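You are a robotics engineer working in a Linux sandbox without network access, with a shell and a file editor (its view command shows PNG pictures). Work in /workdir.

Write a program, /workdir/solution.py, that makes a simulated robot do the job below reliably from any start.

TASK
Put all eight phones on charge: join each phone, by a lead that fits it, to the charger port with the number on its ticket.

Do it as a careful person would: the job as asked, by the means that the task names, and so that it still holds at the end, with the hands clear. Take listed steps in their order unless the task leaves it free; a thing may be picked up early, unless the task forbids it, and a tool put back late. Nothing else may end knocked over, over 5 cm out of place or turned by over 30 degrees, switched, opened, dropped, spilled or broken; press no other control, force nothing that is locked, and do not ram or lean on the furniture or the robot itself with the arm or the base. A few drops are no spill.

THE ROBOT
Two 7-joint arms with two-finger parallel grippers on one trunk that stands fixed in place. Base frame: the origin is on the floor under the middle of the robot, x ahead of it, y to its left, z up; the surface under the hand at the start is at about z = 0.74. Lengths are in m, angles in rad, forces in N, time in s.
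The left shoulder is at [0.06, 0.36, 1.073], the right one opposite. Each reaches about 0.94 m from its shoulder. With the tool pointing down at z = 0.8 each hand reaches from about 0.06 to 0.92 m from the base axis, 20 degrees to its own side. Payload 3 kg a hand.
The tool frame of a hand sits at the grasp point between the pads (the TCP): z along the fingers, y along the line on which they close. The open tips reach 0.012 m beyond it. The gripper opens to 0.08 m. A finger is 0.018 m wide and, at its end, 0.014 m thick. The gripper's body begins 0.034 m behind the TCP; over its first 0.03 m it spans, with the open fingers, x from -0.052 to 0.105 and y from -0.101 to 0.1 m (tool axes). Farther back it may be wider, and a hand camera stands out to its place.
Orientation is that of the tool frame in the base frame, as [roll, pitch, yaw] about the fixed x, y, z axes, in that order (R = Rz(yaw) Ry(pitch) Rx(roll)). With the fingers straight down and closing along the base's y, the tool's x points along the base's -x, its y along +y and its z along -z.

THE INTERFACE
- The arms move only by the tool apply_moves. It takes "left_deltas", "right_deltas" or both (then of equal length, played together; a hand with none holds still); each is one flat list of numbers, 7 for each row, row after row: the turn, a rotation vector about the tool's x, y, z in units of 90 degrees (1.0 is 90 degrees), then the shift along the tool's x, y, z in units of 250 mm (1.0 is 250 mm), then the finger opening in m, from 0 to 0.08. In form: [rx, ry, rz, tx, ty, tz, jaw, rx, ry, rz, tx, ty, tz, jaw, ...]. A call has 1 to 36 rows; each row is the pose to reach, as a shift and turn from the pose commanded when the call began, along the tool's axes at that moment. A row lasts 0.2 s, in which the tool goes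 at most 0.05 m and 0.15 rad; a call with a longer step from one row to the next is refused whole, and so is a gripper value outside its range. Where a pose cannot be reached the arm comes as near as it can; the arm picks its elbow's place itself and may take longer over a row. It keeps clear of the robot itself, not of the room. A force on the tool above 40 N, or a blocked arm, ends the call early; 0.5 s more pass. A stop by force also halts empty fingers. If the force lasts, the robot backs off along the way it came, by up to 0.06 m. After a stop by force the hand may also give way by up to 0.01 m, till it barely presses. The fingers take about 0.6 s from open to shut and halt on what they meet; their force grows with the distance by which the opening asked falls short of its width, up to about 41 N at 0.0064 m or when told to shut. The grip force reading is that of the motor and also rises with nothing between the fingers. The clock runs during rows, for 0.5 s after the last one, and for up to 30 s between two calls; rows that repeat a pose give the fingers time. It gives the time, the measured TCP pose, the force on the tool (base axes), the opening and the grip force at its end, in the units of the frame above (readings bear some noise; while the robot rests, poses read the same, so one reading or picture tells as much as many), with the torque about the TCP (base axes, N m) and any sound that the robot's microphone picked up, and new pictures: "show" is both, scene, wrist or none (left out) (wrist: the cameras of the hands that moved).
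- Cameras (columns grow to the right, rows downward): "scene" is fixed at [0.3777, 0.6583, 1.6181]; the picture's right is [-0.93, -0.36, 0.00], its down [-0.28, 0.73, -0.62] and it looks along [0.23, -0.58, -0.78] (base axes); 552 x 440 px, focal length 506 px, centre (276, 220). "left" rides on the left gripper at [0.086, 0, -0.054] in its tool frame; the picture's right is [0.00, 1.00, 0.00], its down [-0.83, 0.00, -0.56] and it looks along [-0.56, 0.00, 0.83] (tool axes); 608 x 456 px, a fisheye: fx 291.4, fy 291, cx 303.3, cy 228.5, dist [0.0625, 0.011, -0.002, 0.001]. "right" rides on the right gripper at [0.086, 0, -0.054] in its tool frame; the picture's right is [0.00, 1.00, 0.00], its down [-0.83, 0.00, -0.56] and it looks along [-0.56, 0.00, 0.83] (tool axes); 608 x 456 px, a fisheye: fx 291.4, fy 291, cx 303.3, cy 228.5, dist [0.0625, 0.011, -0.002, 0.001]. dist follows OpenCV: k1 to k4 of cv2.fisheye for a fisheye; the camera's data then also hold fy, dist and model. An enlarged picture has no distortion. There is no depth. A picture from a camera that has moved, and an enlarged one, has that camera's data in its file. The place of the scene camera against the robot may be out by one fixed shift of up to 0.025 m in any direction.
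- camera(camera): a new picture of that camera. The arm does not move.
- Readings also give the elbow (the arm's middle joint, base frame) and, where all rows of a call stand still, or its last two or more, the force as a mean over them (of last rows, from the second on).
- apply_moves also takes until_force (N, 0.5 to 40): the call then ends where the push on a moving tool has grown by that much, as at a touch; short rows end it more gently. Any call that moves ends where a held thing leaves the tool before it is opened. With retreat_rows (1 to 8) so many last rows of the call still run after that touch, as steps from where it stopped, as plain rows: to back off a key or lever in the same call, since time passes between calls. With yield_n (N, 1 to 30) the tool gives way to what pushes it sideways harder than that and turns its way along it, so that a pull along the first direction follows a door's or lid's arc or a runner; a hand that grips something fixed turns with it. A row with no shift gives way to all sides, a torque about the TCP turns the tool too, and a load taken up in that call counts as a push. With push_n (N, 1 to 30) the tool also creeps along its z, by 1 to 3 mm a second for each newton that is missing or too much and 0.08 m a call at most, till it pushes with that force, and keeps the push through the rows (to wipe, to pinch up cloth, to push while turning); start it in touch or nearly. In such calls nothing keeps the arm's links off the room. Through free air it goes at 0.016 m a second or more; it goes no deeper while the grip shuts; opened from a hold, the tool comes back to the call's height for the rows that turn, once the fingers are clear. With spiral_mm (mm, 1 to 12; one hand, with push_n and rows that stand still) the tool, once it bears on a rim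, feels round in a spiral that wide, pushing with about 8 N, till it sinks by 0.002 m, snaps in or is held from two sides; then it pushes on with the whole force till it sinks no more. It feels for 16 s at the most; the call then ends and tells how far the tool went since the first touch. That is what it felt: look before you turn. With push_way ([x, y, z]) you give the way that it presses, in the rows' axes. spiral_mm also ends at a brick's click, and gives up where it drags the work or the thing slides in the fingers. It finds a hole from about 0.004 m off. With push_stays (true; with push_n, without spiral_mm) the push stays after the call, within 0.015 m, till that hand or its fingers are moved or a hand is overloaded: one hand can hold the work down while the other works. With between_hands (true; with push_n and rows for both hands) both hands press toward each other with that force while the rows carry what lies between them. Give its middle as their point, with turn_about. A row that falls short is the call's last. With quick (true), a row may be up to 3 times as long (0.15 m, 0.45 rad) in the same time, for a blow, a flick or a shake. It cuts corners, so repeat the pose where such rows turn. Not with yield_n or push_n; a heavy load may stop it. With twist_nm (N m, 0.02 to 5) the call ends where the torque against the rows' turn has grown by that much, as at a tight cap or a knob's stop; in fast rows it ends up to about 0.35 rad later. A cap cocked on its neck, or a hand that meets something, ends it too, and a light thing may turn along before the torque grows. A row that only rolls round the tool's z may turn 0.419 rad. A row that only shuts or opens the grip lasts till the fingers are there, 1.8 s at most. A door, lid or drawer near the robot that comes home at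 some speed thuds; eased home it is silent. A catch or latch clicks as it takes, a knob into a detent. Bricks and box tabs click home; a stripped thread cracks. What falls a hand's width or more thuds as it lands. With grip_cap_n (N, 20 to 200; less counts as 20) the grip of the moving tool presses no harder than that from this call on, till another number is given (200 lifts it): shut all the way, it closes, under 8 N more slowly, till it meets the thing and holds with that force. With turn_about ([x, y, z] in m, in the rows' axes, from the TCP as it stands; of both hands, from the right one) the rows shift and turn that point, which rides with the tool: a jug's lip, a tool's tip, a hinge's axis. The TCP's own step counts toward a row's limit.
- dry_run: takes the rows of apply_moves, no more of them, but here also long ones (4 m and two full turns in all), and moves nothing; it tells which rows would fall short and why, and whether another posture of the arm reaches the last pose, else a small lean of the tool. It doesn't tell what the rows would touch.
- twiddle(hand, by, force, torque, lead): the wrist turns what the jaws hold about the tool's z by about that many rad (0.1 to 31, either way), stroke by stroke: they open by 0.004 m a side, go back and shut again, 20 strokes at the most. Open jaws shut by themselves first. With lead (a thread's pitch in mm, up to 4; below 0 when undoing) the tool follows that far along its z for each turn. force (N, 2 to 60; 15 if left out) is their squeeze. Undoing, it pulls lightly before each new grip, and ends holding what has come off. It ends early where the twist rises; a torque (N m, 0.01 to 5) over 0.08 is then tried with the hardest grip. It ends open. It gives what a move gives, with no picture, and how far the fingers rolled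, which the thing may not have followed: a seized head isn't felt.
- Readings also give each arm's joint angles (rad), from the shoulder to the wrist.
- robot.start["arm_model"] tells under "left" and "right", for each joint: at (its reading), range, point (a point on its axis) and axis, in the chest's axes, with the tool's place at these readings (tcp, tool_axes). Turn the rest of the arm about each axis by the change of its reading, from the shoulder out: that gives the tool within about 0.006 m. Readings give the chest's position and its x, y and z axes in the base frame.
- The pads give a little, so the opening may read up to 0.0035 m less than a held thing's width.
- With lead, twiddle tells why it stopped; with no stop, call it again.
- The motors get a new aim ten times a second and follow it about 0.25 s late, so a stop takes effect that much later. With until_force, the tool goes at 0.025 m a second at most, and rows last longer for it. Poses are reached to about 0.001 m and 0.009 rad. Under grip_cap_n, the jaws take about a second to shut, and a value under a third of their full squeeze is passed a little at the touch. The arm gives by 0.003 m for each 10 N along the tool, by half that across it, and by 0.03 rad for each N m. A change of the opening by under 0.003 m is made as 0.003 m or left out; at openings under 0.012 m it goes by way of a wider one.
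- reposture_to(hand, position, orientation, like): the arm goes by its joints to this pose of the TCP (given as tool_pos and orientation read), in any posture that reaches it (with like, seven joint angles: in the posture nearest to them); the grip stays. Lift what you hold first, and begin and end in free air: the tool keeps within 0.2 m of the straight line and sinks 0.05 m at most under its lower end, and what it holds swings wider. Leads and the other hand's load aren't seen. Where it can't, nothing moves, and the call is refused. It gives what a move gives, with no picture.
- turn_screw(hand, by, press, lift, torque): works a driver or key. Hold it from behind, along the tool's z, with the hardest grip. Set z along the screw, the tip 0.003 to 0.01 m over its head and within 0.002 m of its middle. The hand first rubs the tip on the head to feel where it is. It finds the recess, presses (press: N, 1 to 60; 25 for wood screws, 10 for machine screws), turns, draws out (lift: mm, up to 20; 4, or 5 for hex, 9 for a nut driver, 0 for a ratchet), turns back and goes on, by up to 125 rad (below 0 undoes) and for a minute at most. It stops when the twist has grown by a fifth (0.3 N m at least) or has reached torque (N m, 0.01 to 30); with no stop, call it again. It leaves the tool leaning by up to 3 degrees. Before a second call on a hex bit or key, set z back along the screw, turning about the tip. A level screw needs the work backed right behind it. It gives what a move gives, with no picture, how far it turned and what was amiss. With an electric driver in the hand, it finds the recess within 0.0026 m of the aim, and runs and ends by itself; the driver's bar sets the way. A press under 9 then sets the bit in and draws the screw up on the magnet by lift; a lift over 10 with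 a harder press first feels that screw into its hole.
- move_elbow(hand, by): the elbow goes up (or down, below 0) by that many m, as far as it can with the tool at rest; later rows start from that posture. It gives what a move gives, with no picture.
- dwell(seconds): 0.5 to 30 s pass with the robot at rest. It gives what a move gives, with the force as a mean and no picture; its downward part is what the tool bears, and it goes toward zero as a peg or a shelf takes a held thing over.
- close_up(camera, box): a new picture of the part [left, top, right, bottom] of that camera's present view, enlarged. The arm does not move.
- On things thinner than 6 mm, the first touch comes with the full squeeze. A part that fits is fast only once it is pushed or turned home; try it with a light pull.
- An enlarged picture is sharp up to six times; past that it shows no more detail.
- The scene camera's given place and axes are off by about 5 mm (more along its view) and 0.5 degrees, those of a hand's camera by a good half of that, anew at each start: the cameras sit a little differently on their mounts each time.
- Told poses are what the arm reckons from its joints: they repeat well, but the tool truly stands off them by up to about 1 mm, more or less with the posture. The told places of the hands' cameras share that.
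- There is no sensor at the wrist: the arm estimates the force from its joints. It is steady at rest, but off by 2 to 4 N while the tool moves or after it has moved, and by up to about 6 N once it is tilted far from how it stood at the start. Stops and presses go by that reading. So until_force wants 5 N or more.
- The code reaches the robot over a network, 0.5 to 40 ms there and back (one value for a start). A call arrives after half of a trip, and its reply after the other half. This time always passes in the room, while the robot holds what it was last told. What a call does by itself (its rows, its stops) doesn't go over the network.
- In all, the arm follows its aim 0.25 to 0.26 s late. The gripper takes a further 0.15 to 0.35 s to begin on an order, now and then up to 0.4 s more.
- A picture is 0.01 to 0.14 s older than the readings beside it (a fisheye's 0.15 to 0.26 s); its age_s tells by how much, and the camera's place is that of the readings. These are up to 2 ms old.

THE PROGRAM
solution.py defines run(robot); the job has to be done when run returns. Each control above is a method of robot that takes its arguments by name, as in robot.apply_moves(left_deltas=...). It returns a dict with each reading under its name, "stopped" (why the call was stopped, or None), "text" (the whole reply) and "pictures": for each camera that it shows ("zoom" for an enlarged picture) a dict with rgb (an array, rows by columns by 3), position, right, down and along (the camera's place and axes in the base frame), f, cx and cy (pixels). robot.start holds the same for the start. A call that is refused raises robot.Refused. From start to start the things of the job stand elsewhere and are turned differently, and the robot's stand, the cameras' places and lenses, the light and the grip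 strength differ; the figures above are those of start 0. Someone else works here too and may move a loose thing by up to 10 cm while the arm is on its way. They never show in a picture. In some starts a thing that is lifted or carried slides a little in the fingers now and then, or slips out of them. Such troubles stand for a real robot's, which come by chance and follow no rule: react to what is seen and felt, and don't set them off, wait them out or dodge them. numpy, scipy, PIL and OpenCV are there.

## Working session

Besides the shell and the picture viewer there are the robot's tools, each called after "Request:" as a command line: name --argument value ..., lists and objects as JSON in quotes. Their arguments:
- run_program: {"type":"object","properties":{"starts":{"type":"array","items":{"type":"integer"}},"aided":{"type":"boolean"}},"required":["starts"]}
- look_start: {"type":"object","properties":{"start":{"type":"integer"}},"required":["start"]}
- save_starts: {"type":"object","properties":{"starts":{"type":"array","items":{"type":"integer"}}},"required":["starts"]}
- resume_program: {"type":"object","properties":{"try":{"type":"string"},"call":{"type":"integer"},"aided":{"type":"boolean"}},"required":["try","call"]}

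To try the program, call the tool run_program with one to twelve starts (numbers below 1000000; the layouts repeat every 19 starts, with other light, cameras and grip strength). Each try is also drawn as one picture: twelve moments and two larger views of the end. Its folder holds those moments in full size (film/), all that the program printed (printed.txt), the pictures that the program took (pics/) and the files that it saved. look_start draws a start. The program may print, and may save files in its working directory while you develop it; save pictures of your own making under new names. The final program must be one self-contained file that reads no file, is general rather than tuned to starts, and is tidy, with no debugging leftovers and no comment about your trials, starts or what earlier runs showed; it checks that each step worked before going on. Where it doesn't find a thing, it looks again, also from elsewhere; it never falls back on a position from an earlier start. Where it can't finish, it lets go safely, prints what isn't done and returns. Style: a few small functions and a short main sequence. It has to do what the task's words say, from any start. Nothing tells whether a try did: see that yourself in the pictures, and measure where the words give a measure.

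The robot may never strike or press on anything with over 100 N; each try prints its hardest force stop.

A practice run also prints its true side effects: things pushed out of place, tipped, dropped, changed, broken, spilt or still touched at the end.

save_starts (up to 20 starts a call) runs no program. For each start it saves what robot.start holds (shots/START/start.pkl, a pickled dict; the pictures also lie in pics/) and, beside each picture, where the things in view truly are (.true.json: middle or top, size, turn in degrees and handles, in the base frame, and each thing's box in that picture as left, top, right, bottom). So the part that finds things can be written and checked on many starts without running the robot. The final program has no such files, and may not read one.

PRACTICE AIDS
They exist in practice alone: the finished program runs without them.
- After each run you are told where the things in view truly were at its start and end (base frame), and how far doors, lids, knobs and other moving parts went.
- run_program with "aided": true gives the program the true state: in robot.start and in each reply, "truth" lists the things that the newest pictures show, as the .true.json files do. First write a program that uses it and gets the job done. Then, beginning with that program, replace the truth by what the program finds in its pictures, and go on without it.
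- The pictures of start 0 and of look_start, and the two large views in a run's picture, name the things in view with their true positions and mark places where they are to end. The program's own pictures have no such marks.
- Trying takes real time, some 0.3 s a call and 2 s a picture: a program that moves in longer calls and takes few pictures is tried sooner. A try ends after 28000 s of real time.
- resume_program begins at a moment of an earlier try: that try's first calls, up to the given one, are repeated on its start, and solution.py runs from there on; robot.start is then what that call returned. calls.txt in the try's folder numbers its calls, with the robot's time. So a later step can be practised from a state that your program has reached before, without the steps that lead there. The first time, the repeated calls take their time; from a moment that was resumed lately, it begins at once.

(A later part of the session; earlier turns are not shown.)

```bash
cd /workdir && cat src/c_plugs.py src/d_leads.py
```

```text
# ---------------------------------------------------------------- plugs on the table

Kind = namedtuple('Kind', 'name shade width height tip tip_width tip_height')
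WHITE, BLACK, METAL = range(3)
KINDS = [Kind('A', WHITE, 0.016, 0.008, 0.009, 0.012, 0.0045), Kind('C', WHITE, 0.012, 0.007, 0.0066, 0.0083, 0.0025),
         Kind('A', BLACK, 0.016, 0.008, 0.009, 0.012, 0.0045), Kind('round', BLACK, 0.0094, 0.0094, 0.009, 0.0055, 0.0055)]
BODY, SLEEVE = 0.012, 0.009     # half the length of a plug's body; the length of the sleeve behind it


def ring(x, width, height, bevel):
    """The corners of a bevelled cross section."""
    return [(x, a * (width / 2 - u), b * (height / 2 - v)) for a, b in product((-1, 1), (-1, 1)) for u, v in ((0, bevel), (bevel, 0))]


def shape(kind):
    """The shade and the corners of a plug's sleeve, tip and body."""
    bevel, tip_bevel = (0.0016, 0.0016) if kind.name == 'round' else (0.0011, 0.0003)
    sleeve = ring(-BODY - SLEEVE, 0.0044, 0.0044, 0.0013) + ring(-BODY, 0.0055, 0.0055, 0.0016)
    tip = [ring(x, kind.tip_width, kind.tip_height, tip_bevel) for x in (BODY - 0.0002, BODY + kind.tip - 0.0008)]
    body = [ring(side * (BODY - 0.0002 - bevel + less), kind.width - 2 * less, kind.height - 2 * less, bevel - less)
            for side in (-1, 1) for less in (0, bevel)]
    return [(kind.shade, np.array(sleeve)), (METAL, np.vstack(tip)), (kind.shade, np.vstack(body))]


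SHAPES = {kind: shape(kind) for kind in KINDS}


class Plug:
    """A plug with the middle of its body at x, y, z; if z is left out it rests on the table."""
    phone = None    # the phone whose lead it belongs to, if it sits in a port

    def __init__(self, kind, x, y, heading, roll=0.0, pitch=0.0, z=None):
        self.kind, self.end = kind, int(kind.name != 'A')
        self.heading, self.roll, self.pitch, self.axes = wrap(heading), wrap(2 * roll) / 2, pitch, turn(heading, pitch, roll)
        self.resting = -min((corners @ self.axes[2]).min() for _, corners in SHAPES[kind])
        self.pos = np.array([x, y, self.resting if z is None else z])
        self.tail = self.pos - (BODY + SLEEVE) * self.axes[:, 0]

    def pose(self):
        return np.array([*self.pos[:2], self.heading, self.roll, self.pitch, self.pos[2]])

    def parts(self):
        return [(shade, self.pos + corners @ self.axes.T) for shade, corners in SHAPES[self.kind]]


def match(picture, plug):
    """How well a picture's odds of white, black and metal bear out this plug."""
    parts = [(shade, picture.cells(corners)) for shade, corners in plug.parts()]
    points = np.vstack([cells for _, cells in parts])
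    low, high = np.int32(points.min(0)) - 1, np.int32(points.max(0)) + 3
    if np.any(low < 0) or np.any(high > picture.odds.shape[1:]):
        return -9.0
    fine = np.full((high - low) * 4, 3, np.uint8)
    for shade, cells in parts:
        cv2.fillConvexPoly(fine, cv2.convexHull(np.int32(((cells - low) * 4 + 1.5)[:, ::-1] * 16)), shade, shift=4)
    return sum(weight * np.sum(cv2.resize(np.float32(fine == shade), None, fx=0.25, fy=0.25, interpolation=cv2.INTER_AREA)
                               * picture.odds[shade, low[0]:high[0], low[1]:high[1]])
               for shade, weight in ((plug.kind.shade, 1), (METAL, 2))) * (picture.step * 100) ** 2


def refine(pictures, plug, free, reach, within):
    """The plug that matches the pictures best near the given one, with so many numbers of its pose set free."""
    start, units = plug.pose(), np.diag([0.001, 0.001, 0.06, 0.25, 0.08, 0.001])[:free]
    best = minimize(lambda x: -sum(match(picture, Plug(plug.kind, *start + x @ units)) for picture in pictures), np.zeros(free),
                    method='Nelder-Mead', options={'initial_simplex': reach * (np.eye(free + 1, free) - 1 / (free + 1)),
                                                   'xatol': within, 'fatol': 9, 'maxfev': 700})
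    plug = Plug(plug.kind, *start + best.x @ units)
    plug.score = -best.fun
    return plug


class Outlines:
    """A close picture's outlines, as odds that are high just inside a white, black or metal thing and low just outside."""
    step = 0.00025

    def __init__(self, view, near, blur):
        self.view, self.scale = view, np.linalg.norm(near - view.pos) / view.f / self.step
        logs = np.log(cv2.resize(np.float32(view.rgb), None, fx=self.scale, fy=self.scale, interpolation=cv2.INTER_AREA) + 8)
        tint, light, sigma = logs[..., 2] - logs[..., 0], logs[..., 1], blur / self.step
        self.odds = np.float32([-6 * sigma ** 0.7 * ndimage.gaussian_laplace(tint + gain * light, sigma) for gain in (0.7, -0.7, 0)])

    def cells(self, points):
        return ((self.view.project(points) + 0.5) * self.scale - 0.5)[..., ::-1]


def measure(views, plug):
    """How exactly a plug lies, from close pictures taken from two sides."""
    rough, sharp = ([Outlines(view, plug.pos, blur) for view in views] for blur in (0.001, 0.0003))
    guesses = [max((Plug(plug.kind, *plug.pose()[:3], roll, 0, z) for z in np.arange(0.004, 0.016, 0.001)),
                   key=lambda guess: sum(match(picture, guess) for picture in rough))
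               for roll in (0, 0.8, -0.8, 1.57)[:2 if plug.kind.name == 'round' else 4]]
    fits = [refine(sharp, refine(rough, guess, 6, 2, 0.15), 6, 0.7, 0.1) for guess in guesses]
    seen = refine(sharp, max(fits, key=lambda fit: fit.score), 6, 0.4, 0.03)
    seen.fits = [round(float(fit.score), 2) for fit in fits]; seen.low = seen.pos[2] - seen.resting  # dev
    seen.pos[2] = seen.resting if seen.pos[2] < seen.resting + 0.0013 else seen.pos[2] + 0.0005
    return seen


def lift_in_grip(view, plug):
    """How much higher than this plug the one in the fingers shows, by the front edge of its body."""
    rises, edge = span(0.008, 0.0002), plug.pos + [BODY - 0.001, 0, plug.kind.height / 2 - 0.0003]
    light = np.log(view.sample(plane(edge, UP, [0, 1, 0], rises, span(0.002, 0.0002))).max(-1).mean(1) + 8)
    change = ndimage.gaussian_filter1d(light, 1.5, order=1) * (1 if plug.kind.shade == BLACK else -1)
    first = np.argmax((change == ndimage.maximum_filter1d(change, 7)) & (change > 0.4 * change.max()))
    return rises[first] - 0.001 * (plug.kind.shade == WHITE)     # a white body merges with its bright tip


def sits_askew(view, kind, port):
    """Whether the plug at a port plainly stands at an angle to it."""
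    picture = Outlines(view, port, 0.0004)
    straight, *slanted = (max(match(picture, Plug(kind, port[0] + x - BODY, port[1] + y - 0.016 * yaw, yaw, z=port[2]))
                              for x in span(0.003, 0.001) for y in span(0.001, 0.0005)) for yaw in (0, 0.2, -0.2, 0.3, -0.3))
    print('seated', round(straight, 2), round(max(slanted), 2))  # dev
    return max(slanted) > max(1.5 * straight, 0.2)


class Map:
    """Pictures from one place laid out on the table's level, and what is white, black or metal there."""
    LEVEL, step = 0.003, 0.0005

    def __init__(self, views, low, high):
        self.eye, self.low = views[0].pos, np.array(low)
        self.grid = plane([0, 0, self.LEVEL], [1, 0, 0], [0, 1, 0], *(np.arange(a, b, self.step) for a, b in zip(low, high)))
        weights = [np.float32(ramp(view.inset(self.grid), 0, 40))[..., None] for view in views]
        self.rgb = sum(view.sample(self.grid) * w for view, w in zip(views, weights)) / (sum(weights) + 1e-6)
        smooth = cv2.GaussianBlur(self.rgb, (0, 0), 0.5) + 8
        top = (sum(weights)[..., 0] > 0) & on_table(self.grid)
        ratio = smooth / np.median(smooth[top], axis=0)
        tint = np.log(ratio[..., 2] / ratio[..., 0])
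        wood = np.float32(top & (abs(tint) < 0.05))
        local = [cv2.blur(a, (round(0.08 / self.step),) * 2) + 0.01 for a in (wood * ratio[..., 1], wood)]
        self.light = light = ratio[..., 1] * local[1] / local[0]
        self.covered = np.maximum(ramp(tint - np.clip(0.22 * light, 0.14, 0.31), -0.08, 0.08), 1 - ramp(light, 0.4, 0.55))
        shades = [ramp(light, 1.0, 1.5), 1 - ramp(light, 0.75, 1.0), ramp(light, 0.65, 0.9) * (1 - 0.3 * ramp(light, 1.45, 1.8))]
        self.odds = np.float32(np.where(top, 2 * np.array(shades) * self.covered - 1, -0.3))

    def cells(self, points):
        """Where points in space show in the map, as row and column."""
        rays = points - self.eye
        return (self.eye[:2] + rays[..., :2] * (self.LEVEL - self.eye[2]) / rays[..., 2:] - self.low) / self.step

    def at(self, layer, places):
        """A layer's values at places on the table."""
        cells = np.clip(np.int32((places[..., :2] - self.low) / self.step + 0.5), 0, np.array(layer.shape) - 1)
        return layer[cells[..., 0], cells[..., 1]]

    def guesses(self, shade, x, y, heading):
        """The plugs of each kind, flat or on edge and pointing either way, that fit best near a place; the likeliest first."""
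        plugs = [Plug(kind, x, y, heading + flip, roll) for kind in KINDS if kind.shade == shade
                 for flip in (0, np.pi) for roll in (0, 1.57)[:1 if kind.name == 'round' else 2]]
        return sorted((refine([self], plug, 3, 2, 0.06) for plug in plugs), key=lambda plug: -plug.score)

    def sights(self):
        """The plugs that show in the map: for each a list of what it may be, the likeliest first."""
        step = 3 * self.step
        odds = [cv2.blur(layer, (3, 3))[::3, ::3] for layer in self.odds]
        window = plane([0, 0], [1, 0], [0, 1], span(0.024, step), span(0.024, step))
        headings, found, kept = np.arange(36) * np.pi / 18, [], []
        for shade in (WHITE, BLACK):
            scores = []
            for heading in headings:
                along, across = np.moveaxis(window @ turn(heading)[:2, :2], -1, 0)
                masks = [(abs(along) < BODY) & (abs(across) < 0.005), (abs(along - BODY - 0.004) < 0.003) & (abs(across) < 0.003)]
                scores.append(sum(weight * cv2.filter2D(odds[layer], -1, np.float32(mask / mask.sum()))
                                  for layer, mask, weight in zip((shade, METAL), masks, (1, 0.5))))
            best, which = np.max(scores, axis=0), np.argmax(scores, axis=0)
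            for row, col in np.argwhere((best > 0.3) & (best == ndimage.maximum_filter(best, 9))):
                x, y = self.low + np.array([row, col]) * step
                if x < -0.04 or abs(y) > 0.175:
                    found.append(self.guesses(shade, x, y, headings[which[row, col]]))
        for guesses in sorted(found, key=lambda guesses: -guesses[0].score):
            best = guesses[0]
            if best.score > 1.4 and all(np.any(abs(((best.pos - other.pos) @ turn(other.heading))[:2]) > [0.022, 0.007]) for other, *_ in kept):
                unlike = {}
                for plug in guesses:
                    unlike.setdefault((plug.end, abs(wrap(plug.heading - best.heading)) > 1), plug)
                kept.append([plug for plug in unlike.values() if plug.score > best.score - 1])
        return kept


def on_table(points, margin=0.0):
    """Whether points lie over the table's free top."""
    x, y = points[..., 0], abs(points[..., 1])
    return (x > -0.116 + margin) & (x < 0.293 - margin) & (y < 0.485 - margin) & ((y > 0.19 + margin) | (x < -0.006 - margin))

# ---------------------------------------------------------------- leads on the table

LEAD_LENGTH, STRIDE = 0.434, 0.005
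Lead = namedtuple('Lead', 'plugs path shade')   # from end 0 (the charger's) to end 1; a plug out of sight is None
Front = namedtuple('Front', 'places headings costs parents')


class Tracer:
    """Follows the cables of one shade through a map."""
    BENDS = np.array([0, 0.06, -0.06, 0.14, -0.14, 0.25, -0.25, 0.4, -0.4, 0.6, -0.6, 0.85, -0.85])

    def __init__(self, scene, shade):
        self.scene = scene
        sigma = 0.0012 / scene.step
        bright = np.log(scene.light) * (1 if shade == WHITE else -1)
        self.layers = [ndimage.gaussian_filter(bright, sigma, order) * sigma ** sum(order)
                       for order in ((1, 0), (0, 1), (2, 0), (1, 1), (0, 2))]
        self.layers.append(np.where(on_table(scene.grid), ramp(scene.odds[shade], -0.8, 0.4), 0.85))

    def likeness(self, places, headings):
        """From 0 to 1: how much a cable seems to run through these places along these headings."""
        x, y, xx, xy, yy, shade = (self.scene.at(layer, places) for layer in self.layers)
        u, v = -np.sin(headings), np.cos(headings)
        across, along = xx * u * u + 2 * xy * u * v + yy * v * v, xx * v * v - 2 * xy * u * v + yy * u * u
        ridge = ramp(-across - 0.7 * abs(x * u + y * v) - 0.5 * abs(along), 0, 0.15) ** 0.5
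        return np.maximum(ridge, 0.4 * (shade > 0.9)) * shade

    def follow(self, plug):
        """The likeliest courses of the cable that leaves a plug, stride by stride, the cheapest first."""
        fronts = [Front(plug.tail[None, :2], np.array([plug.heading + np.pi]), np.zeros(1), [0])]
        while len(fronts) * STRIDE < 0.8 * LEAD_LENGTH:
            last = fronts[-1]
            parents = np.repeat(np.arange(len(last.costs)), len(self.BENDS))
            headings = (last.headings[:, None] + self.BENDS).ravel()
            strides = STRIDE * np.c_[np.cos(headings), np.sin(headings)]
            places = last.places[parents] + strides
            seen = (self.likeness(places, headings) + self.likeness(places - strides / 2, headings)) / 2
            costs = (last.costs[:, None] + 2.5 * self.BENDS ** 2).ravel() + 1 - seen
            order = np.argsort(costs)[:4000]
            cells = np.round(np.c_[places[order] / 0.0015, headings[order] / 0.2]) @ [1e6, 1e3, 1]
            keep = order[np.sort(np.unique(cells, return_index=True)[1])[:500]]
            fronts.append(Front(places[keep], headings[keep], costs[keep], parents[keep]))
        return fronts


def course(fronts, count, index):
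    path = []
    for front in fronts[count::-1]:
        path.append(front.places[index])
        index = front.parents[index]
    return np.array(path[::-1])


def join(first, second):
    """The cost and path of the best whole cable made of a course from each end; a stretch may be out of sight."""
    whole, best = round(LEAD_LENGTH / STRIDE), (99, 0, 0, 0, 0)
    for i, missing in product(range(10, len(first), 2), (-2, -1, 0, 1, 2, 3, 6, 12, 20, 30)):
        j = whole - i - missing
        if not 0 < j < len(second):
            continue
        a, b = (Front(*(part[:40] for part in front)) for front in (first[i], second[j]))
        gap = (b.places[None] - a.places[:, None]) @ [1, 1j] * np.exp(-1j * a.headings)[:, None]
        if missing > 3:
            fault = missing + 3 + ramp(abs(gap) - missing * STRIDE, -0.005, 0.1) * 200
        else:
            fault = ((gap.imag / 0.002) ** 2 + (gap.real / 0.004) ** 2 + 2.5 * wrap(b.headings - a.headings[:, None] - np.pi) ** 2
                     + np.log1p(((gap.real - missing * STRIDE) / 0.005) ** 2) * 2)
        total = a.costs[:, None] + b.costs + fault
        best = min(best, (total.min(), i, j, *np.unravel_index(total.argmin(), total.shape)))
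    cost, i, j, m, n = best
    return cost, np.vstack([course(first, i, m), course(second, j, n)[::-1]])


def leave_table(fronts):
    """The cost and path of the best course that runs on to the rack or over an edge."""
    totals = [front.costs + 99 * on_table(front.places, -0.01) - 0.05 * count for count, front in enumerate(fronts)]
    count = int(np.argmin([total.min() for total in totals]))
    return min(totals[count].min(), 20), course(fronts, count, totals[count].argmin())


def pair_cost(a, b, former):
    """Two plugs more likely belong together if they lie side by side, or if they did at the last look."""
    def same(old, new):
        return old and np.linalg.norm(old.pos - new.pos) < 0.01
    return (min(np.linalg.norm(a.pos - b.pos) / 0.05 + abs(wrap(a.heading - b.heading)), 4)
            - 8 * any(same(lead.plugs[0], a) and same(lead.plugs[1], b) for lead in former))


def lead_offers(scene, shade, sights, former):
    """Each way to make a lead of one or two of the plugs seen, as (cost, the sights that it uses, lead)."""
    tracer = Tracer(scene, shade)
    index = {plug: i for i, sight in enumerate(sights) for plug in sight if plug.kind.shade == shade}
    fronts = {plug: tracer.follow(plug) for plug in index}
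    loose = {plug: leave_table(fronts[plug]) for plug in index}
    offers = [(20 + cost * (not plug.phone) - 8 * plug.score, {index[plug]}, Lead((None, plug), path[::-1], shade) if plug.end
               else Lead((plug, None), path, shade)) for plug, (cost, path) in loose.items()]
    for a, b in product(index, index):
        if a.end < b.end and index[a] != index[b] and not (a.phone and b.phone):
            cost, path = join(fronts[a], fronts[b])
            for plug, other, way in ((a, b, 1), (b, a, -1)):
                if other.phone and 22 + loose[plug][0] < cost:
                    cost, path = 22 + loose[plug][0], loose[plug][1][::way]
            offers.append((cost + pair_cost(a, b, former) - 8 * (a.score + b.score), {index[a], index[b]}, Lead((a, b), path, shade)))
    return offers


def cheapest(offers, free):
    """The cost and leads of the cheapest set of offers that uses no sight twice."""
    if not free:
        return 0, []
    choices = [cheapest(offers, free - {min(free)})]
    for cost, used, lead in offers:
        if min(free) in used and used <= free:
            rest, leads = cheapest(offers, free - used)
            choices.append((cost + rest, [lead] + leads))
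    return min(choices, key=lambda choice: choice[0])


def find_leads(scene, sights, former):
    """Pair the plugs up by their cables."""
    offers = [lead_offers(scene, shade, sights, former) for shade in (WHITE, BLACK)]
    scene.offers = offers  # dev
    return [lead for some in offers for lead in cheapest(some, {i for _, used, _ in some for i in used})[1]]


def spine(lead, step=0.0005):
    """Closely spaced points along a lead, through the bodies of its plugs."""
    first, last = ([(plug.pos + 0.009 * plug.axes[:, 0])[:2]] if plug and not plug.phone else [] for plug in lead.plugs)
    path = np.vstack([*first, lead.path, *last])
    reach = np.r_[0, np.cumsum(np.linalg.norm(np.diff(path, axis=0), axis=1))]
    return np.column_stack([np.interp(np.arange(0, max(reach[-1], 3 * step), step), reach, part) for part in path.T])


def burdens(scene, leads):
    """How often each lead passes under another: the lower cable's sheen is broken at a crossing."""
    spines, breaks = [spine(lead) for lead in leads], []
    for lead, points in zip(leads, spines):
        ahead = np.gradient(ndimage.gaussian_filter1d(points, 4, axis=0, mode='nearest'), axis=0)
        aside = ahead[:, ::-1] * [1, -1] / (np.linalg.norm(ahead, axis=1, keepdims=True) + 1e-9)
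        sheen = np.log([scene.at(scene.light, points + aside * by) for by in span(0.0005, 0.0005)])
        sheen = sheen.max(0) if lead.shade == WHITE else -sheen.min(0)
        breaks.append(ndimage.grey_closing(sheen, 60) - sheen)
    under = np.zeros(len(leads))
    for i, j in combinations(range(len(leads)), 2):
        gaps, nearest = cKDTree(spines[j]).query(spines[i])
        for (zone,) in ndimage.find_objects(ndimage.label(gaps < 0.004)[0]):
            if gaps[zone].min() < 0.001:
                middle, half = zone.start + gaps[zone].argmin(), (zone.stop - zone.start) // 2 + 4
                mine, other = (breaks[k][max(at - half, 0):at + half + 1].max() for k, at in ((i, middle), (j, nearest[middle])))
                share = ramp(np.log((mine + 0.01) / (other + 0.01)), -0.5, 0.5)
                under[[i, j]] += share, 1 - share
    return under
```

```bash
cd /workdir && cat src/e_plan.py src/g_job.py src/dev_log.py src/dev_main.py
```

```text
# ---------------------------------------------------------------- where the hand can grip

# What stands in the hand's way, each as (front, least and most distance from the rack's middle line, top).
OBSTACLES = [(-0.04, -1, 0.14, 0.04), (-0.003, -1, 0.186, 0.04),    # the lower row's plugs and step
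             (0.06, -1, 0.14, 0.09), (0.097, -1, 0.186, 0.09),      # the upper row's
             (0.185, -1, 0.186, 0.2),                               # the charger with its plugs
             (0.325, -1, 9, 9), (0.278, 0.5, 9, 9)]                 # the wall, and the door frame beyond the table
GRIPPER = np.array([a + 1j * b for a in (-0.026, 0.026) for b in span(0.102, 0.0085)]
                   + [a + 1j * b for a in np.linspace(-0.105, 0.052, 18) for b in (-0.017, 0.017)])
FINGERS = np.array([a + 1j * b for a in span(0.009, 0.0045) for b in span(0.028, 0.007)])
GRIP_AT = -0.007    # where the fingers take a plug, from the middle of its body: its front stays free for the other hand
Pull = namedtuple('Pull', 'cost place yaw goal goal_yaw')


def hand_fits(arm, places, yaws, height=FINGER_TIP, margin=0.005):
    """Whether the upright hand can stand at this height over these places, turned to these yaws."""
    places, yaws = np.asarray(places), wrap(np.asarray(yaws))
    fits = (abs(places - arm.shoulder) > NEAR) & (arm.side * yaws > -2.7) & (arm.side * yaws < 1.9)
    for outline, bottom in ((GRIPPER, height + 0.034), (FINGERS, height - FINGER_TIP)):
        points = places[..., None] + np.exp(1j * yaws)[..., None] * outline
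        x, y = points.real + margin, abs(points.imag) - margin
        for front, inner, outer, top in OBSTACLES:
            fits = fits & ~((x > front) & (y > inner) & (y < outer) & (top > bottom)).any(-1)
    return fits


def grip_yaw(arm, place, heading, most=0.72):
    """The yaw at which the hand can close on a thing that lies along heading: at most so far askew, or facing about."""
    ways = sorted(product((0, np.pi), span(most, 0.08)), key=lambda way: abs(way[1]) + 0.16 * way[0])
    yaws = wrap(heading + np.sum(ways, axis=1))
    return next(iter(yaws[hand_fits(arm, place, yaws)]), None)


class Table:
    """What lies on an arm's side of the rack. Anchors are the plugged-in ends of leads whose other end is still loose."""

    def __init__(self, arm, scene, anchors, former, tried):
        self.arm, self.scene, self.tried, sights = arm, scene, tried, scene.sights()
        self.plugs = [sight[0] for sight in sights if sight[0].score > 1.9]
        self.leads = find_leads(scene, sights + [[anchor] for anchor in anchors], former)

    def crowded(self, plug):
        """Whether another plug lies where the fingers would go."""
        others = [flat(p.pos) + np.exp(1j * p.heading) * (a + 0.5j * b * p.kind.width) for p in self.plugs
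                  for a in span(0.018, 0.006) for b in (-1, 1) if np.linalg.norm(p.pos - plug.pos) > 0.007]
        others = (np.array(others) - flat(plug.pos)) * np.exp(-1j * plug.heading)
        return np.any((abs(others.real - GRIP_AT) < 0.011) & (abs(others.imag) < plug.kind.width / 2 + 0.017))

    def clutter(self, path, plugs):
        """A map of what lies on the table, apart from this stretch of cable and these plugs."""
        own = np.zeros(self.scene.light.shape, np.uint8)
        bodies = [(plug.pos + np.outer([-0.012, 0.014], plug.axes[:, 0]), 0.024) for plug in plugs if plug]
        for points, width in [(spot(path), 0.008)] + bodies:
            cv2.polylines(own, [np.int32((points[:, :2] - self.scene.low)[:, ::-1] / Map.step)], False, 1, round(width / Map.step))
        return np.float32(np.where(on_table(self.scene.grid), self.scene.covered * (1 - own), 0))

    def crowding(self, path, plugs):
        """A map of how bad each place is to leave a plug at."""
        clutter, grid = self.clutter(path, plugs), self.scene.grid
        near = cv2.GaussianBlur(cv2.resize(clutter, None, fx=0.25, fy=0.25, interpolation=cv2.INTER_AREA), (0, 0), 7)
        return (25 * cv2.resize(near, clutter.shape[::-1])
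                + 10 * ~on_table(grid, 0.012) + 2 * ~on_table(grid, 0.035) + 0.5 * ~on_table(grid, 0.06))

    def tries(self, place):
        """How often the fingers have gone for this place since the last plug went in."""
        return sum(abs(place - other) < 0.012 for other in self.tried)

    def hindrance(self, lead, path, place, yaw, half):
        """From 0 to 20: how much lies where the fingers would close, up to so far to each side of a place on a lead's path."""
        pads = np.add.outer(span(0.011, 0.001), 1j * span(half, 0.001))
        return min(0.3 * self.scene.at(self.clutter(path, lead.plugs), spot(place + pads * np.exp(1j * yaw))).sum(), 20)

    def awkward(self, lead):
        """From 0 to 1.5: how hard it is to get hold of a lead's charger end."""
        plug = lead.plugs[0]
        if not plug or self.crowded(plug) or grip_yaw(self.arm, flat(plug.pos), plug.heading, 0.48) is None:
            return 1.5
        path = flat(spine(lead, STRIDE))[:20]
        return 0.06 * self.hindrance(lead._replace(plugs=[plug]), path, flat(plug.pos + GRIP_AT * plug.axes[:, 0]), plug.heading, 0.024)

    def cable_grips(self, lead, end):
        """Where the fingers can take a lead's cable: (cost, length from this end, place, yaw)."""
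        path, other, grips = flat(spine(lead, STRIDE))[::1 - 2 * end], lead.plugs[1 - end], []
        for i in range(10, min(len(path) - 3, 26 if other and other.phone else 60), 2):
            place, heading = path[i], wrap(2 * np.angle(path[i + 2] - path[i - 2])) / 2
            yaw = grip_yaw(self.arm, place, heading, 0.48)
            if yaw is not None and on_table(spot(place), 0.01):
                own = (np.r_[path[:i - 6], path[i + 7:]] - place) * np.exp(-1j * yaw)
                cost = self.hindrance(lead, path, place, yaw, 0.022) + 3 * abs(np.sin(yaw - heading)) + 8 * self.tries(place)
                cost += 10 * np.any((abs(own.real) < 0.011) & (abs(own.imag) < 0.023))
                grips.append((cost + 8 * i * STRIDE, i * STRIDE - 0.009, place, yaw))
        return grips

    def faults(self, plug, length, goals, crowding):
        """How badly a plug will lie once its cable, held at this length from it, is pulled to each of the goals."""
        away = flat(plug.pos) - goals
        places = np.where(abs(away) > length, goals + away * length / abs(away), flat(plug.pos))
        headings = plug.heading + wrap(np.angle(away) - plug.heading) * ramp(abs(away) - length, 0, 0.04)
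        return (self.scene.at(crowding, spot(places)) + 6 * ~hand_fits(self.arm, places, headings)
                + 2 * ~hand_fits(self.arm, places, headings, margin=0.025))

    def plan_pull(self, lead, end):
        """How to pull a lead by its cable so that the plug at this end comes to lie free; None if there is no way."""
        plug, other, pulls = lead.plugs[end], lead.plugs[1 - end], []
        path, goals = flat(spine(lead, STRIDE))[::1 - 2 * end], self.places(-0.08, 0.24, 0.2, 0.46, 0.02)
        crowdings = [self.crowding(path[:30], [plug]), self.crowding(path, lead.plugs)]
        for cost, length, place, yaw in self.cable_grips(lead, end):
            twist = wrap(np.angle((flat(plug.pos) - goals) / (flat(plug.pos) - place)))
            yaws = yaw + np.clip(twist, -0.9, 0.9)
            cost += 6 * abs(goals - place) + 3 * ramp(abs(twist), 0.9, 1.6) + self.faults(plug, length, goals, crowdings[length > 0.13])
            cost += 99 * (abs(flat(plug.pos) - goals) < length + 0.025) + 99 * (abs(twist) > 1.6)
            for share in (0.33, 0.67, 1):
                cost += 99 * ~hand_fits(self.arm, place + share * (goals - place), yaw + share * (yaws - yaw))
            if other and other.phone:
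                cost += 99 * (abs(goals - flat(other.phone.ports[0])) > LEAD_LENGTH - length - 0.025)
            pulls.append(Pull(cost.min(), place, yaw, goals[cost.argmin()], yaws[cost.argmin()]))
        return min((pull for pull in pulls if pull.cost < 90), key=lambda pull: pull.cost, default=None)

    def places(self, front, back, inner, outer, step):
        """A grid of places on this side of the table."""
        return np.add.outer(np.arange(front, back + step / 2, step), 1j * self.arm.side * np.arange(inner, outer + step / 2, step)).ravel()

    def free_place(self, lead, yaw, port=None):
        """A free place to lay an end of this lead at, where the hand fits at this yaw, and within the cable's reach of a port."""
        places = self.places(0.02, 0.16, 0.33, 0.43, 0.01)
        cost = self.scene.at(self.crowding(flat(spine(lead, STRIDE)), lead.plugs), spot(places))
        cost += 6 * abs(places - 0.1 - 0.38j * self.arm.side) + 99 * ~hand_fits(self.arm, places, yaw, margin=0.025)
        if port is not None:
            cost += 50 * ramp(abs(places - flat(port)), 0.38, 0.48)
        return places[np.argmin(cost + [0.5 * self.tries(place) for place in places])]

# ---------------------------------------------------------------- the job

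STEPS = 30      # the most looks and moves spent on one side at a time
EMPTY = {'A': 0.6, 'C': 0.3, 'round': 0.15}     # how plainly a port shows at least when no plug is in it


class Phone:
    """A phone, and for the two ends of its lead: their kinds of plug, their ports and whether they sit in them."""

    def __init__(self, number, socket, port):
        self.number, self.kinds = int(number), KINDS[:2] if socket == 'C' else KINDS[2:]
        self.ports, self.seated = (CHARGER_PORTS[number - 1], port), [False, False]


def find_phones(arm, numbers):
    """The phones on this arm's side: the upper row first, as finished leads come to lie over it."""
    phones = []
    slots = [4, 5, 0, 1] if arm.side > 0 else [7, 6, 3, 2]
    arm.go(SLOTS[slots[0]] + [-0.05, 0, 0.15], tool_axes())
    for slot in slots:
        arm.go(SLOTS[slot] + [-0.05, 0, 0.06], tool_axes(), rest=2)
        view = arm.look(SLOTS[slot] + 0.006 * UP, 0.03)
        finds = {name: find_port(view, SLOTS[slot] + height * UP, name) for name, height in PORT_HEIGHTS.items()}
        name = 'C' if finds['C'][1] > max(finds['round'][1], 0.27) else 'round'
        note('phone', view, slot); print('phone', numbers[slot], name, finds[name][0], [round(float(f[1]), 2) for f in finds.values()])  # dev
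        phones.append(Phone(numbers[slot], name, finds[name][0]))
    park(arm)
    return phones


def check_ports(arm, helper, phones):
    """Look at the ports that ought to hold a plug: strike off those that stand empty, and plug in anew what sits askew."""
    askew, arm.jaw = [], 0.08
    arm.rise(0.18)
    arm.go(np.array([-0.02, arm.side * 0.08, 0.2]), tool_axes(0, 0.2), rest=2)
    for phone, end in product(phones, (0, 1)):
        kind, port = phone.kinds[end], phone.ports[end]
        if phone.seated[end]:
            view = arm.look(port - [BODY, 0, 0], 0.032)
            seen, score = find_port(view, port, kind.name)
            note('check', view, port, kind.name, True); print('check', phone.number, end, round(score, 2), seen - port)  # dev
            if score > EMPTY[kind.name] and np.linalg.norm(seen - port) < 0.0025:
                print('STRUCK OFF', phone.number, end)  # dev
                phone.seated[end] = False
            elif sits_askew(view, kind, port):
                print('ASKEW', phone.number, end)  # dev
                askew.append((phone, end))
    for phone, end in askew:
        plug_in(arm, helper, unplug(arm, phone, end), phone, end)


def survey(arm, phones, former, tried):
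    """Look at the table and make out the leads on it."""
    scene, anchors = look_down(arm), []
    for phone, end in product(phones, (0, 1)):
        if phone.seated[end] and not all(phone.seated):
            anchors.append(Plug(phone.kinds[end], *scene.low + scene.cells(phone.ports[end] - [BODY, 0, 0]) * scene.step, 0))
            anchors[-1].phone, anchors[-1].score = phone, 20
    table = Table(arm, scene, anchors, former, tried)
    note('over', arm.side, arm.views, table.plugs, table.leads, anchors, former)  # dev
    print('leads', round(arm.reply['time']), [(''.join('-' if not p else p.kind.name[0] + '!' * int(abs(p.roll) > 1) + '*' * bool(p.phone) for p in l.plugs), round(next(c for o in scene.offers for c, _, m in o if m is l) + 8 * sum(p.score for p in l.plugs if p))) for l in table.leads], len(table.plugs))  # dev
    return table


def too_early(phone, waiting):
    """How much better it is to leave this phone for later: most of all if its lead would run across an open upper port."""
    return 0.5 * waiting.index(phone) + 2.5 * any(other is not phone and other.ports[1][0] > 0.05
                                                  and abs(other.ports[1][1] - phone.ports[0][1]) < 0.012 for other in waiting)


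def choose(table, phones):
    """The lead to work on and the phone it is for: a begun lead first, then one that lies on top and is easy to grip."""
    waiting, choices = [phone for phone in phones if not any(phone.seated)], []
    for lead, burden in zip(table.leads, burdens(table.scene, table.leads)):
        begun = [plug.phone for plug in lead.plugs if plug and plug.phone]
        if begun:
            return lead, begun[0]
        cost = 3 * burden + sum(1.5 * table.tries(flat(plug.pos)) if plug else 5 for plug in lead.plugs) + table.awkward(lead)
        choices += [(cost + too_early(phone, waiting), lead, phone) for phone in waiting if phone.kinds[0].shade == lead.shade]
        print('choices', round(float(burden), 1), round(float(table.awkward(lead)), 1), round(float(cost), 1))  # dev
    if not choices:
        raise Failed('no lead for the remaining phones is in sight')
    return min(choices, key=lambda choice: choice[0])[1:]


def connect_charger(arm, helper, table, lead, phone, hold):
    """Lift the lead that is held by its charger end clear of the others, let it down on top of them and plug that end in."""
    hang_out(arm, table.free_place(lead, 1.5 * arm.side, phone.ports[0]) + 0.02j * arm.side, -arm.side)
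    plug_in(arm, helper, hold, phone, 0)


def connect(arm, helper, table, lead, phone, yaw):
    """Pick up the end of a lead that is to go in next and plug it in; if it can only be gripped askew, lay it straight."""
    end = int(phone.seated[0])
    plug = inspect(arm, lead.plugs[end], yaw)
    yaw = grip_yaw(arm, flat(plug.pos), plug.heading)
    if yaw is None:
        raise Failed('the hand has no room at the plug')
    skew, hold = abs(wrap(yaw - plug.heading)), take_plug(arm, plug, yaw, lean_for(arm, phone.ports[end]))
    if skew > 0.5:
        yaw = wrap(arm.side * end + np.pi * (skew > np.pi / 2))
        put_down(arm, table.free_place(lead, yaw, phone.ports[0] if end else None), yaw, hold.lean * (skew < np.pi / 2))
    elif end:
        lift_off(arm)
        plug_in(arm, helper, hold, phone, end)
    else:
        connect_charger(arm, helper, table, lead, phone, hold)


def start_over(arm, helper, table, lead, phone):
    """Lift a lead, out of its port or by its cable, till it hangs over the table, and lay it down anew."""
    print('fetch back', phone.seated)  # dev
    if phone.seated[0]:
        return connect_charger(arm, helper, table, lead, phone, unplug(arm, phone, 0))
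    if phone.seated[1]:
        unplug(arm, phone, 1)
    else:
        grips = table.cable_grips(lead, int(lead.plugs[0] is None))
        if not grips:
            raise Failed('a cable offers no place to grip it')
        take_cable(arm, table, *min(grips, key=lambda grip: grip[0])[2:])
    hang_out(arm, 0.16 + 0.4j * arm.side, 0)
    put_down(arm, table.free_place(lead, 0) - 0.04, 0)


def advance(arm, helper, table, lead, phone):
    """Plug in a lead's next end, or else lay it out so that this can be done; each try at one place takes another way."""
    end = int(phone.seated[0])
    plug = None if phone.seated[1] else lead.plugs[end]
    place = flat((plug or lead.plugs[1 - end]).pos)
    tries = table.tries(place)
    table.tried.append(place)
    yaw = grip_yaw(arm, place, plug.heading) if plug and on_table(plug.pos, 0.006) else None
    pull = table.plan_pull(lead, end) if plug and (yaw is None or tries or table.crowded(plug)) else None
    ways = (['grip'] * (yaw is not None) + ['pull'] * bool(pull))[::-1 if pull and table.crowded(plug) else 1]
    ways = (ways + ways)[:3 - end] + ['start over']
    way = ways[tries % len(ways)]
    print('way', way[:5], ways, tries, plug and plug.pos, plug and round(plug.heading, 2))  # dev
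    if way == 'grip':
        connect(arm, helper, table, lead, phone, yaw)
    elif way == 'pull':
        drag(arm, table, pull)
    else:
        start_over(arm, helper, table, lead, phone)


def unfinished(phones):
    return [phone for phone in phones if not all(phone.seated)]


def charge_side(arm, helper, phones):
    """Connect these phones, looking at the table anew before each step and at the ports when a plug pops or all are in."""
    leads, tried = [], []
    for _ in range(STEPS):
        try:
            if arm.heard('pop') or not unfinished(phones):
                check_ports(arm, helper, phones)
                if not unfinished(phones):
                    break
            if _ > DEV_STEPS: break  # dev
            table = survey(arm, phones, leads, tried)
            leads, seated = table.leads, np.sum([phone.seated for phone in phones])
            advance(arm, helper, table, *choose(table, phones))
            if np.sum([phone.seated for phone in phones]) > seated:
                tried.clear()
        except Failed as failure:
            print(f'{failure}; looking again')
            give_up(arm)
    rackview(arm)  # dev
    park(arm)


def run(robot):
    sounds = []
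    left, right = Arm(robot, 'left', sounds), Arm(robot, 'right', sounds)
    locate_rack([left, right])
    numbers = calibrate([left, right])
    save_state([left, right], numbers)  # dev
    sides = [(left, right, find_phones(left, numbers)), (right, left, find_phones(right, numbers))]
    for side in sides + sides[:1]:
        if side is sides[0] and DEV_ONCE and any(p.seated[0] for p in sides[1][2]) and unfinished(side[2]): break  # dev
        charge_side(*side)
    undone = [phone.number for *_, phones in sides for phone in unfinished(phones)]
    print(f'Not on charge: tickets {undone}' if undone else 'All eight phones are on charge.')

# ================= development only
import pickle, json, time, copy
np.set_printoptions(precision=4, suppress=True, linewidth=170)
LOG = []; _snd = []
DEV_STEPS = 3; DEV_ONCE = True
_zooms = [0]
_vinit = View.__init__
def _vi(self, picture, arm):
    _vinit(self, picture, arm); self.index = _zooms[0]; _zooms[0] += 1
View.__init__ = _vi
View.__getstate__ = lambda self: {k: v for k, v in self.__dict__.items() if k != 'rgb'}
def note(tag, *data):
    LOG.append((tag,) + tuple(copy.deepcopy(d) if isinstance(d, (list, Plug)) and not (isinstance(d, list) and d and isinstance(d[0], View)) else d for d in data))
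    with open('out.txt', 'a') as f: f.write('#%d ' % (len(LOG) - 1) if tag in ('over', 'port') else '')
def dump():
    class P(pickle.Pickler):
        def persistent_id(self, o):
            if isinstance(o, View): return ('view', {k: v for k, v in o.__dict__.items() if k != 'rgb'})
            if isinstance(o, Kind): return ('kind', KINDS.index(o))
            if isinstance(o, Lead): return ('lead', tuple(o))
            if isinstance(o, Phone): return ('phone', o.number)
            if type(o).__module__ == View.__module__ and hasattr(o, '__dict__') and not isinstance(o, type):
                return ('obj', type(o).__name__, {k: v for k, v in o.__dict__.items() if k not in ('robot', 'lens', 'reply')})
    with open('log.pkl', 'wb') as f: P(f).dump(LOG)
Kind.__deepcopy__ = lambda self, memo: self
_out = []
def print(*a):
    _out.append(' '.join(str(x) for x in a))
    with open('out.txt', 'a') as f: f.write(_out[-1] + '\n')
def save_state(arms, extra=None):
    pickle.dump(([(a.origin, a.frame, a.mount_error, a.mount_pos, a.mount_axes, {k: v for k, v in a.lens.items()}) for a in arms], extra), open('state.pkl', 'wb'))
def load_state(robot, run):
    st, extra = pickle.load(open('/workdir/runs/%s/state.pkl' % run, 'rb')); arms = []
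    for name, (o, f, e, mp, ma, lens) in zip(('left', 'right'), st):
        a = Arm.__new__(Arm); a.robot, a.name, a.side = robot, name, 1 if name == 'left' else -1
        a.reply, a.lens, a.mount_error, a.mount_pos, a.mount_axes = robot.start, lens, e, mp, ma
        a.sounds = _snd; a.posture = [0.056, -0.356, -0.014, 2.199, -0.005, 1.299, 0.044]; a.use_frame(o, f); a.jaw = round(a.width, 3); arms.append(a)
    return arms, extra
def rackview(arm):
    arm.rise(0.22)
    arm.move(np.array([0.12, arm.side * 0.1, 0.36]), tool_axes(0, -0.25), rest=2)
    note('rackview', arm.look([[x, arm.side * y, z] for x, z in ((-0.14, 0), (0.23, 0.14)) for y in (-0.06, 0.25)]))
_play = Arm.play
def _p(self, rows, **o):
    r = _play(self, rows, **o); _calls[0] += 1
    hs = [l for l in r['text'].splitlines() if l.startswith('heard') and 'snap' not in l]
    if hs or (r['stopped'] and not o): print('  !!', round(r['time'], 1), self.name, self.pos, r['stopped'], hs)
    return r
_calls = [0]
Arm.play = _p
_run = run
def run(robot):
    try: _run(robot)
    finally: dump()
```

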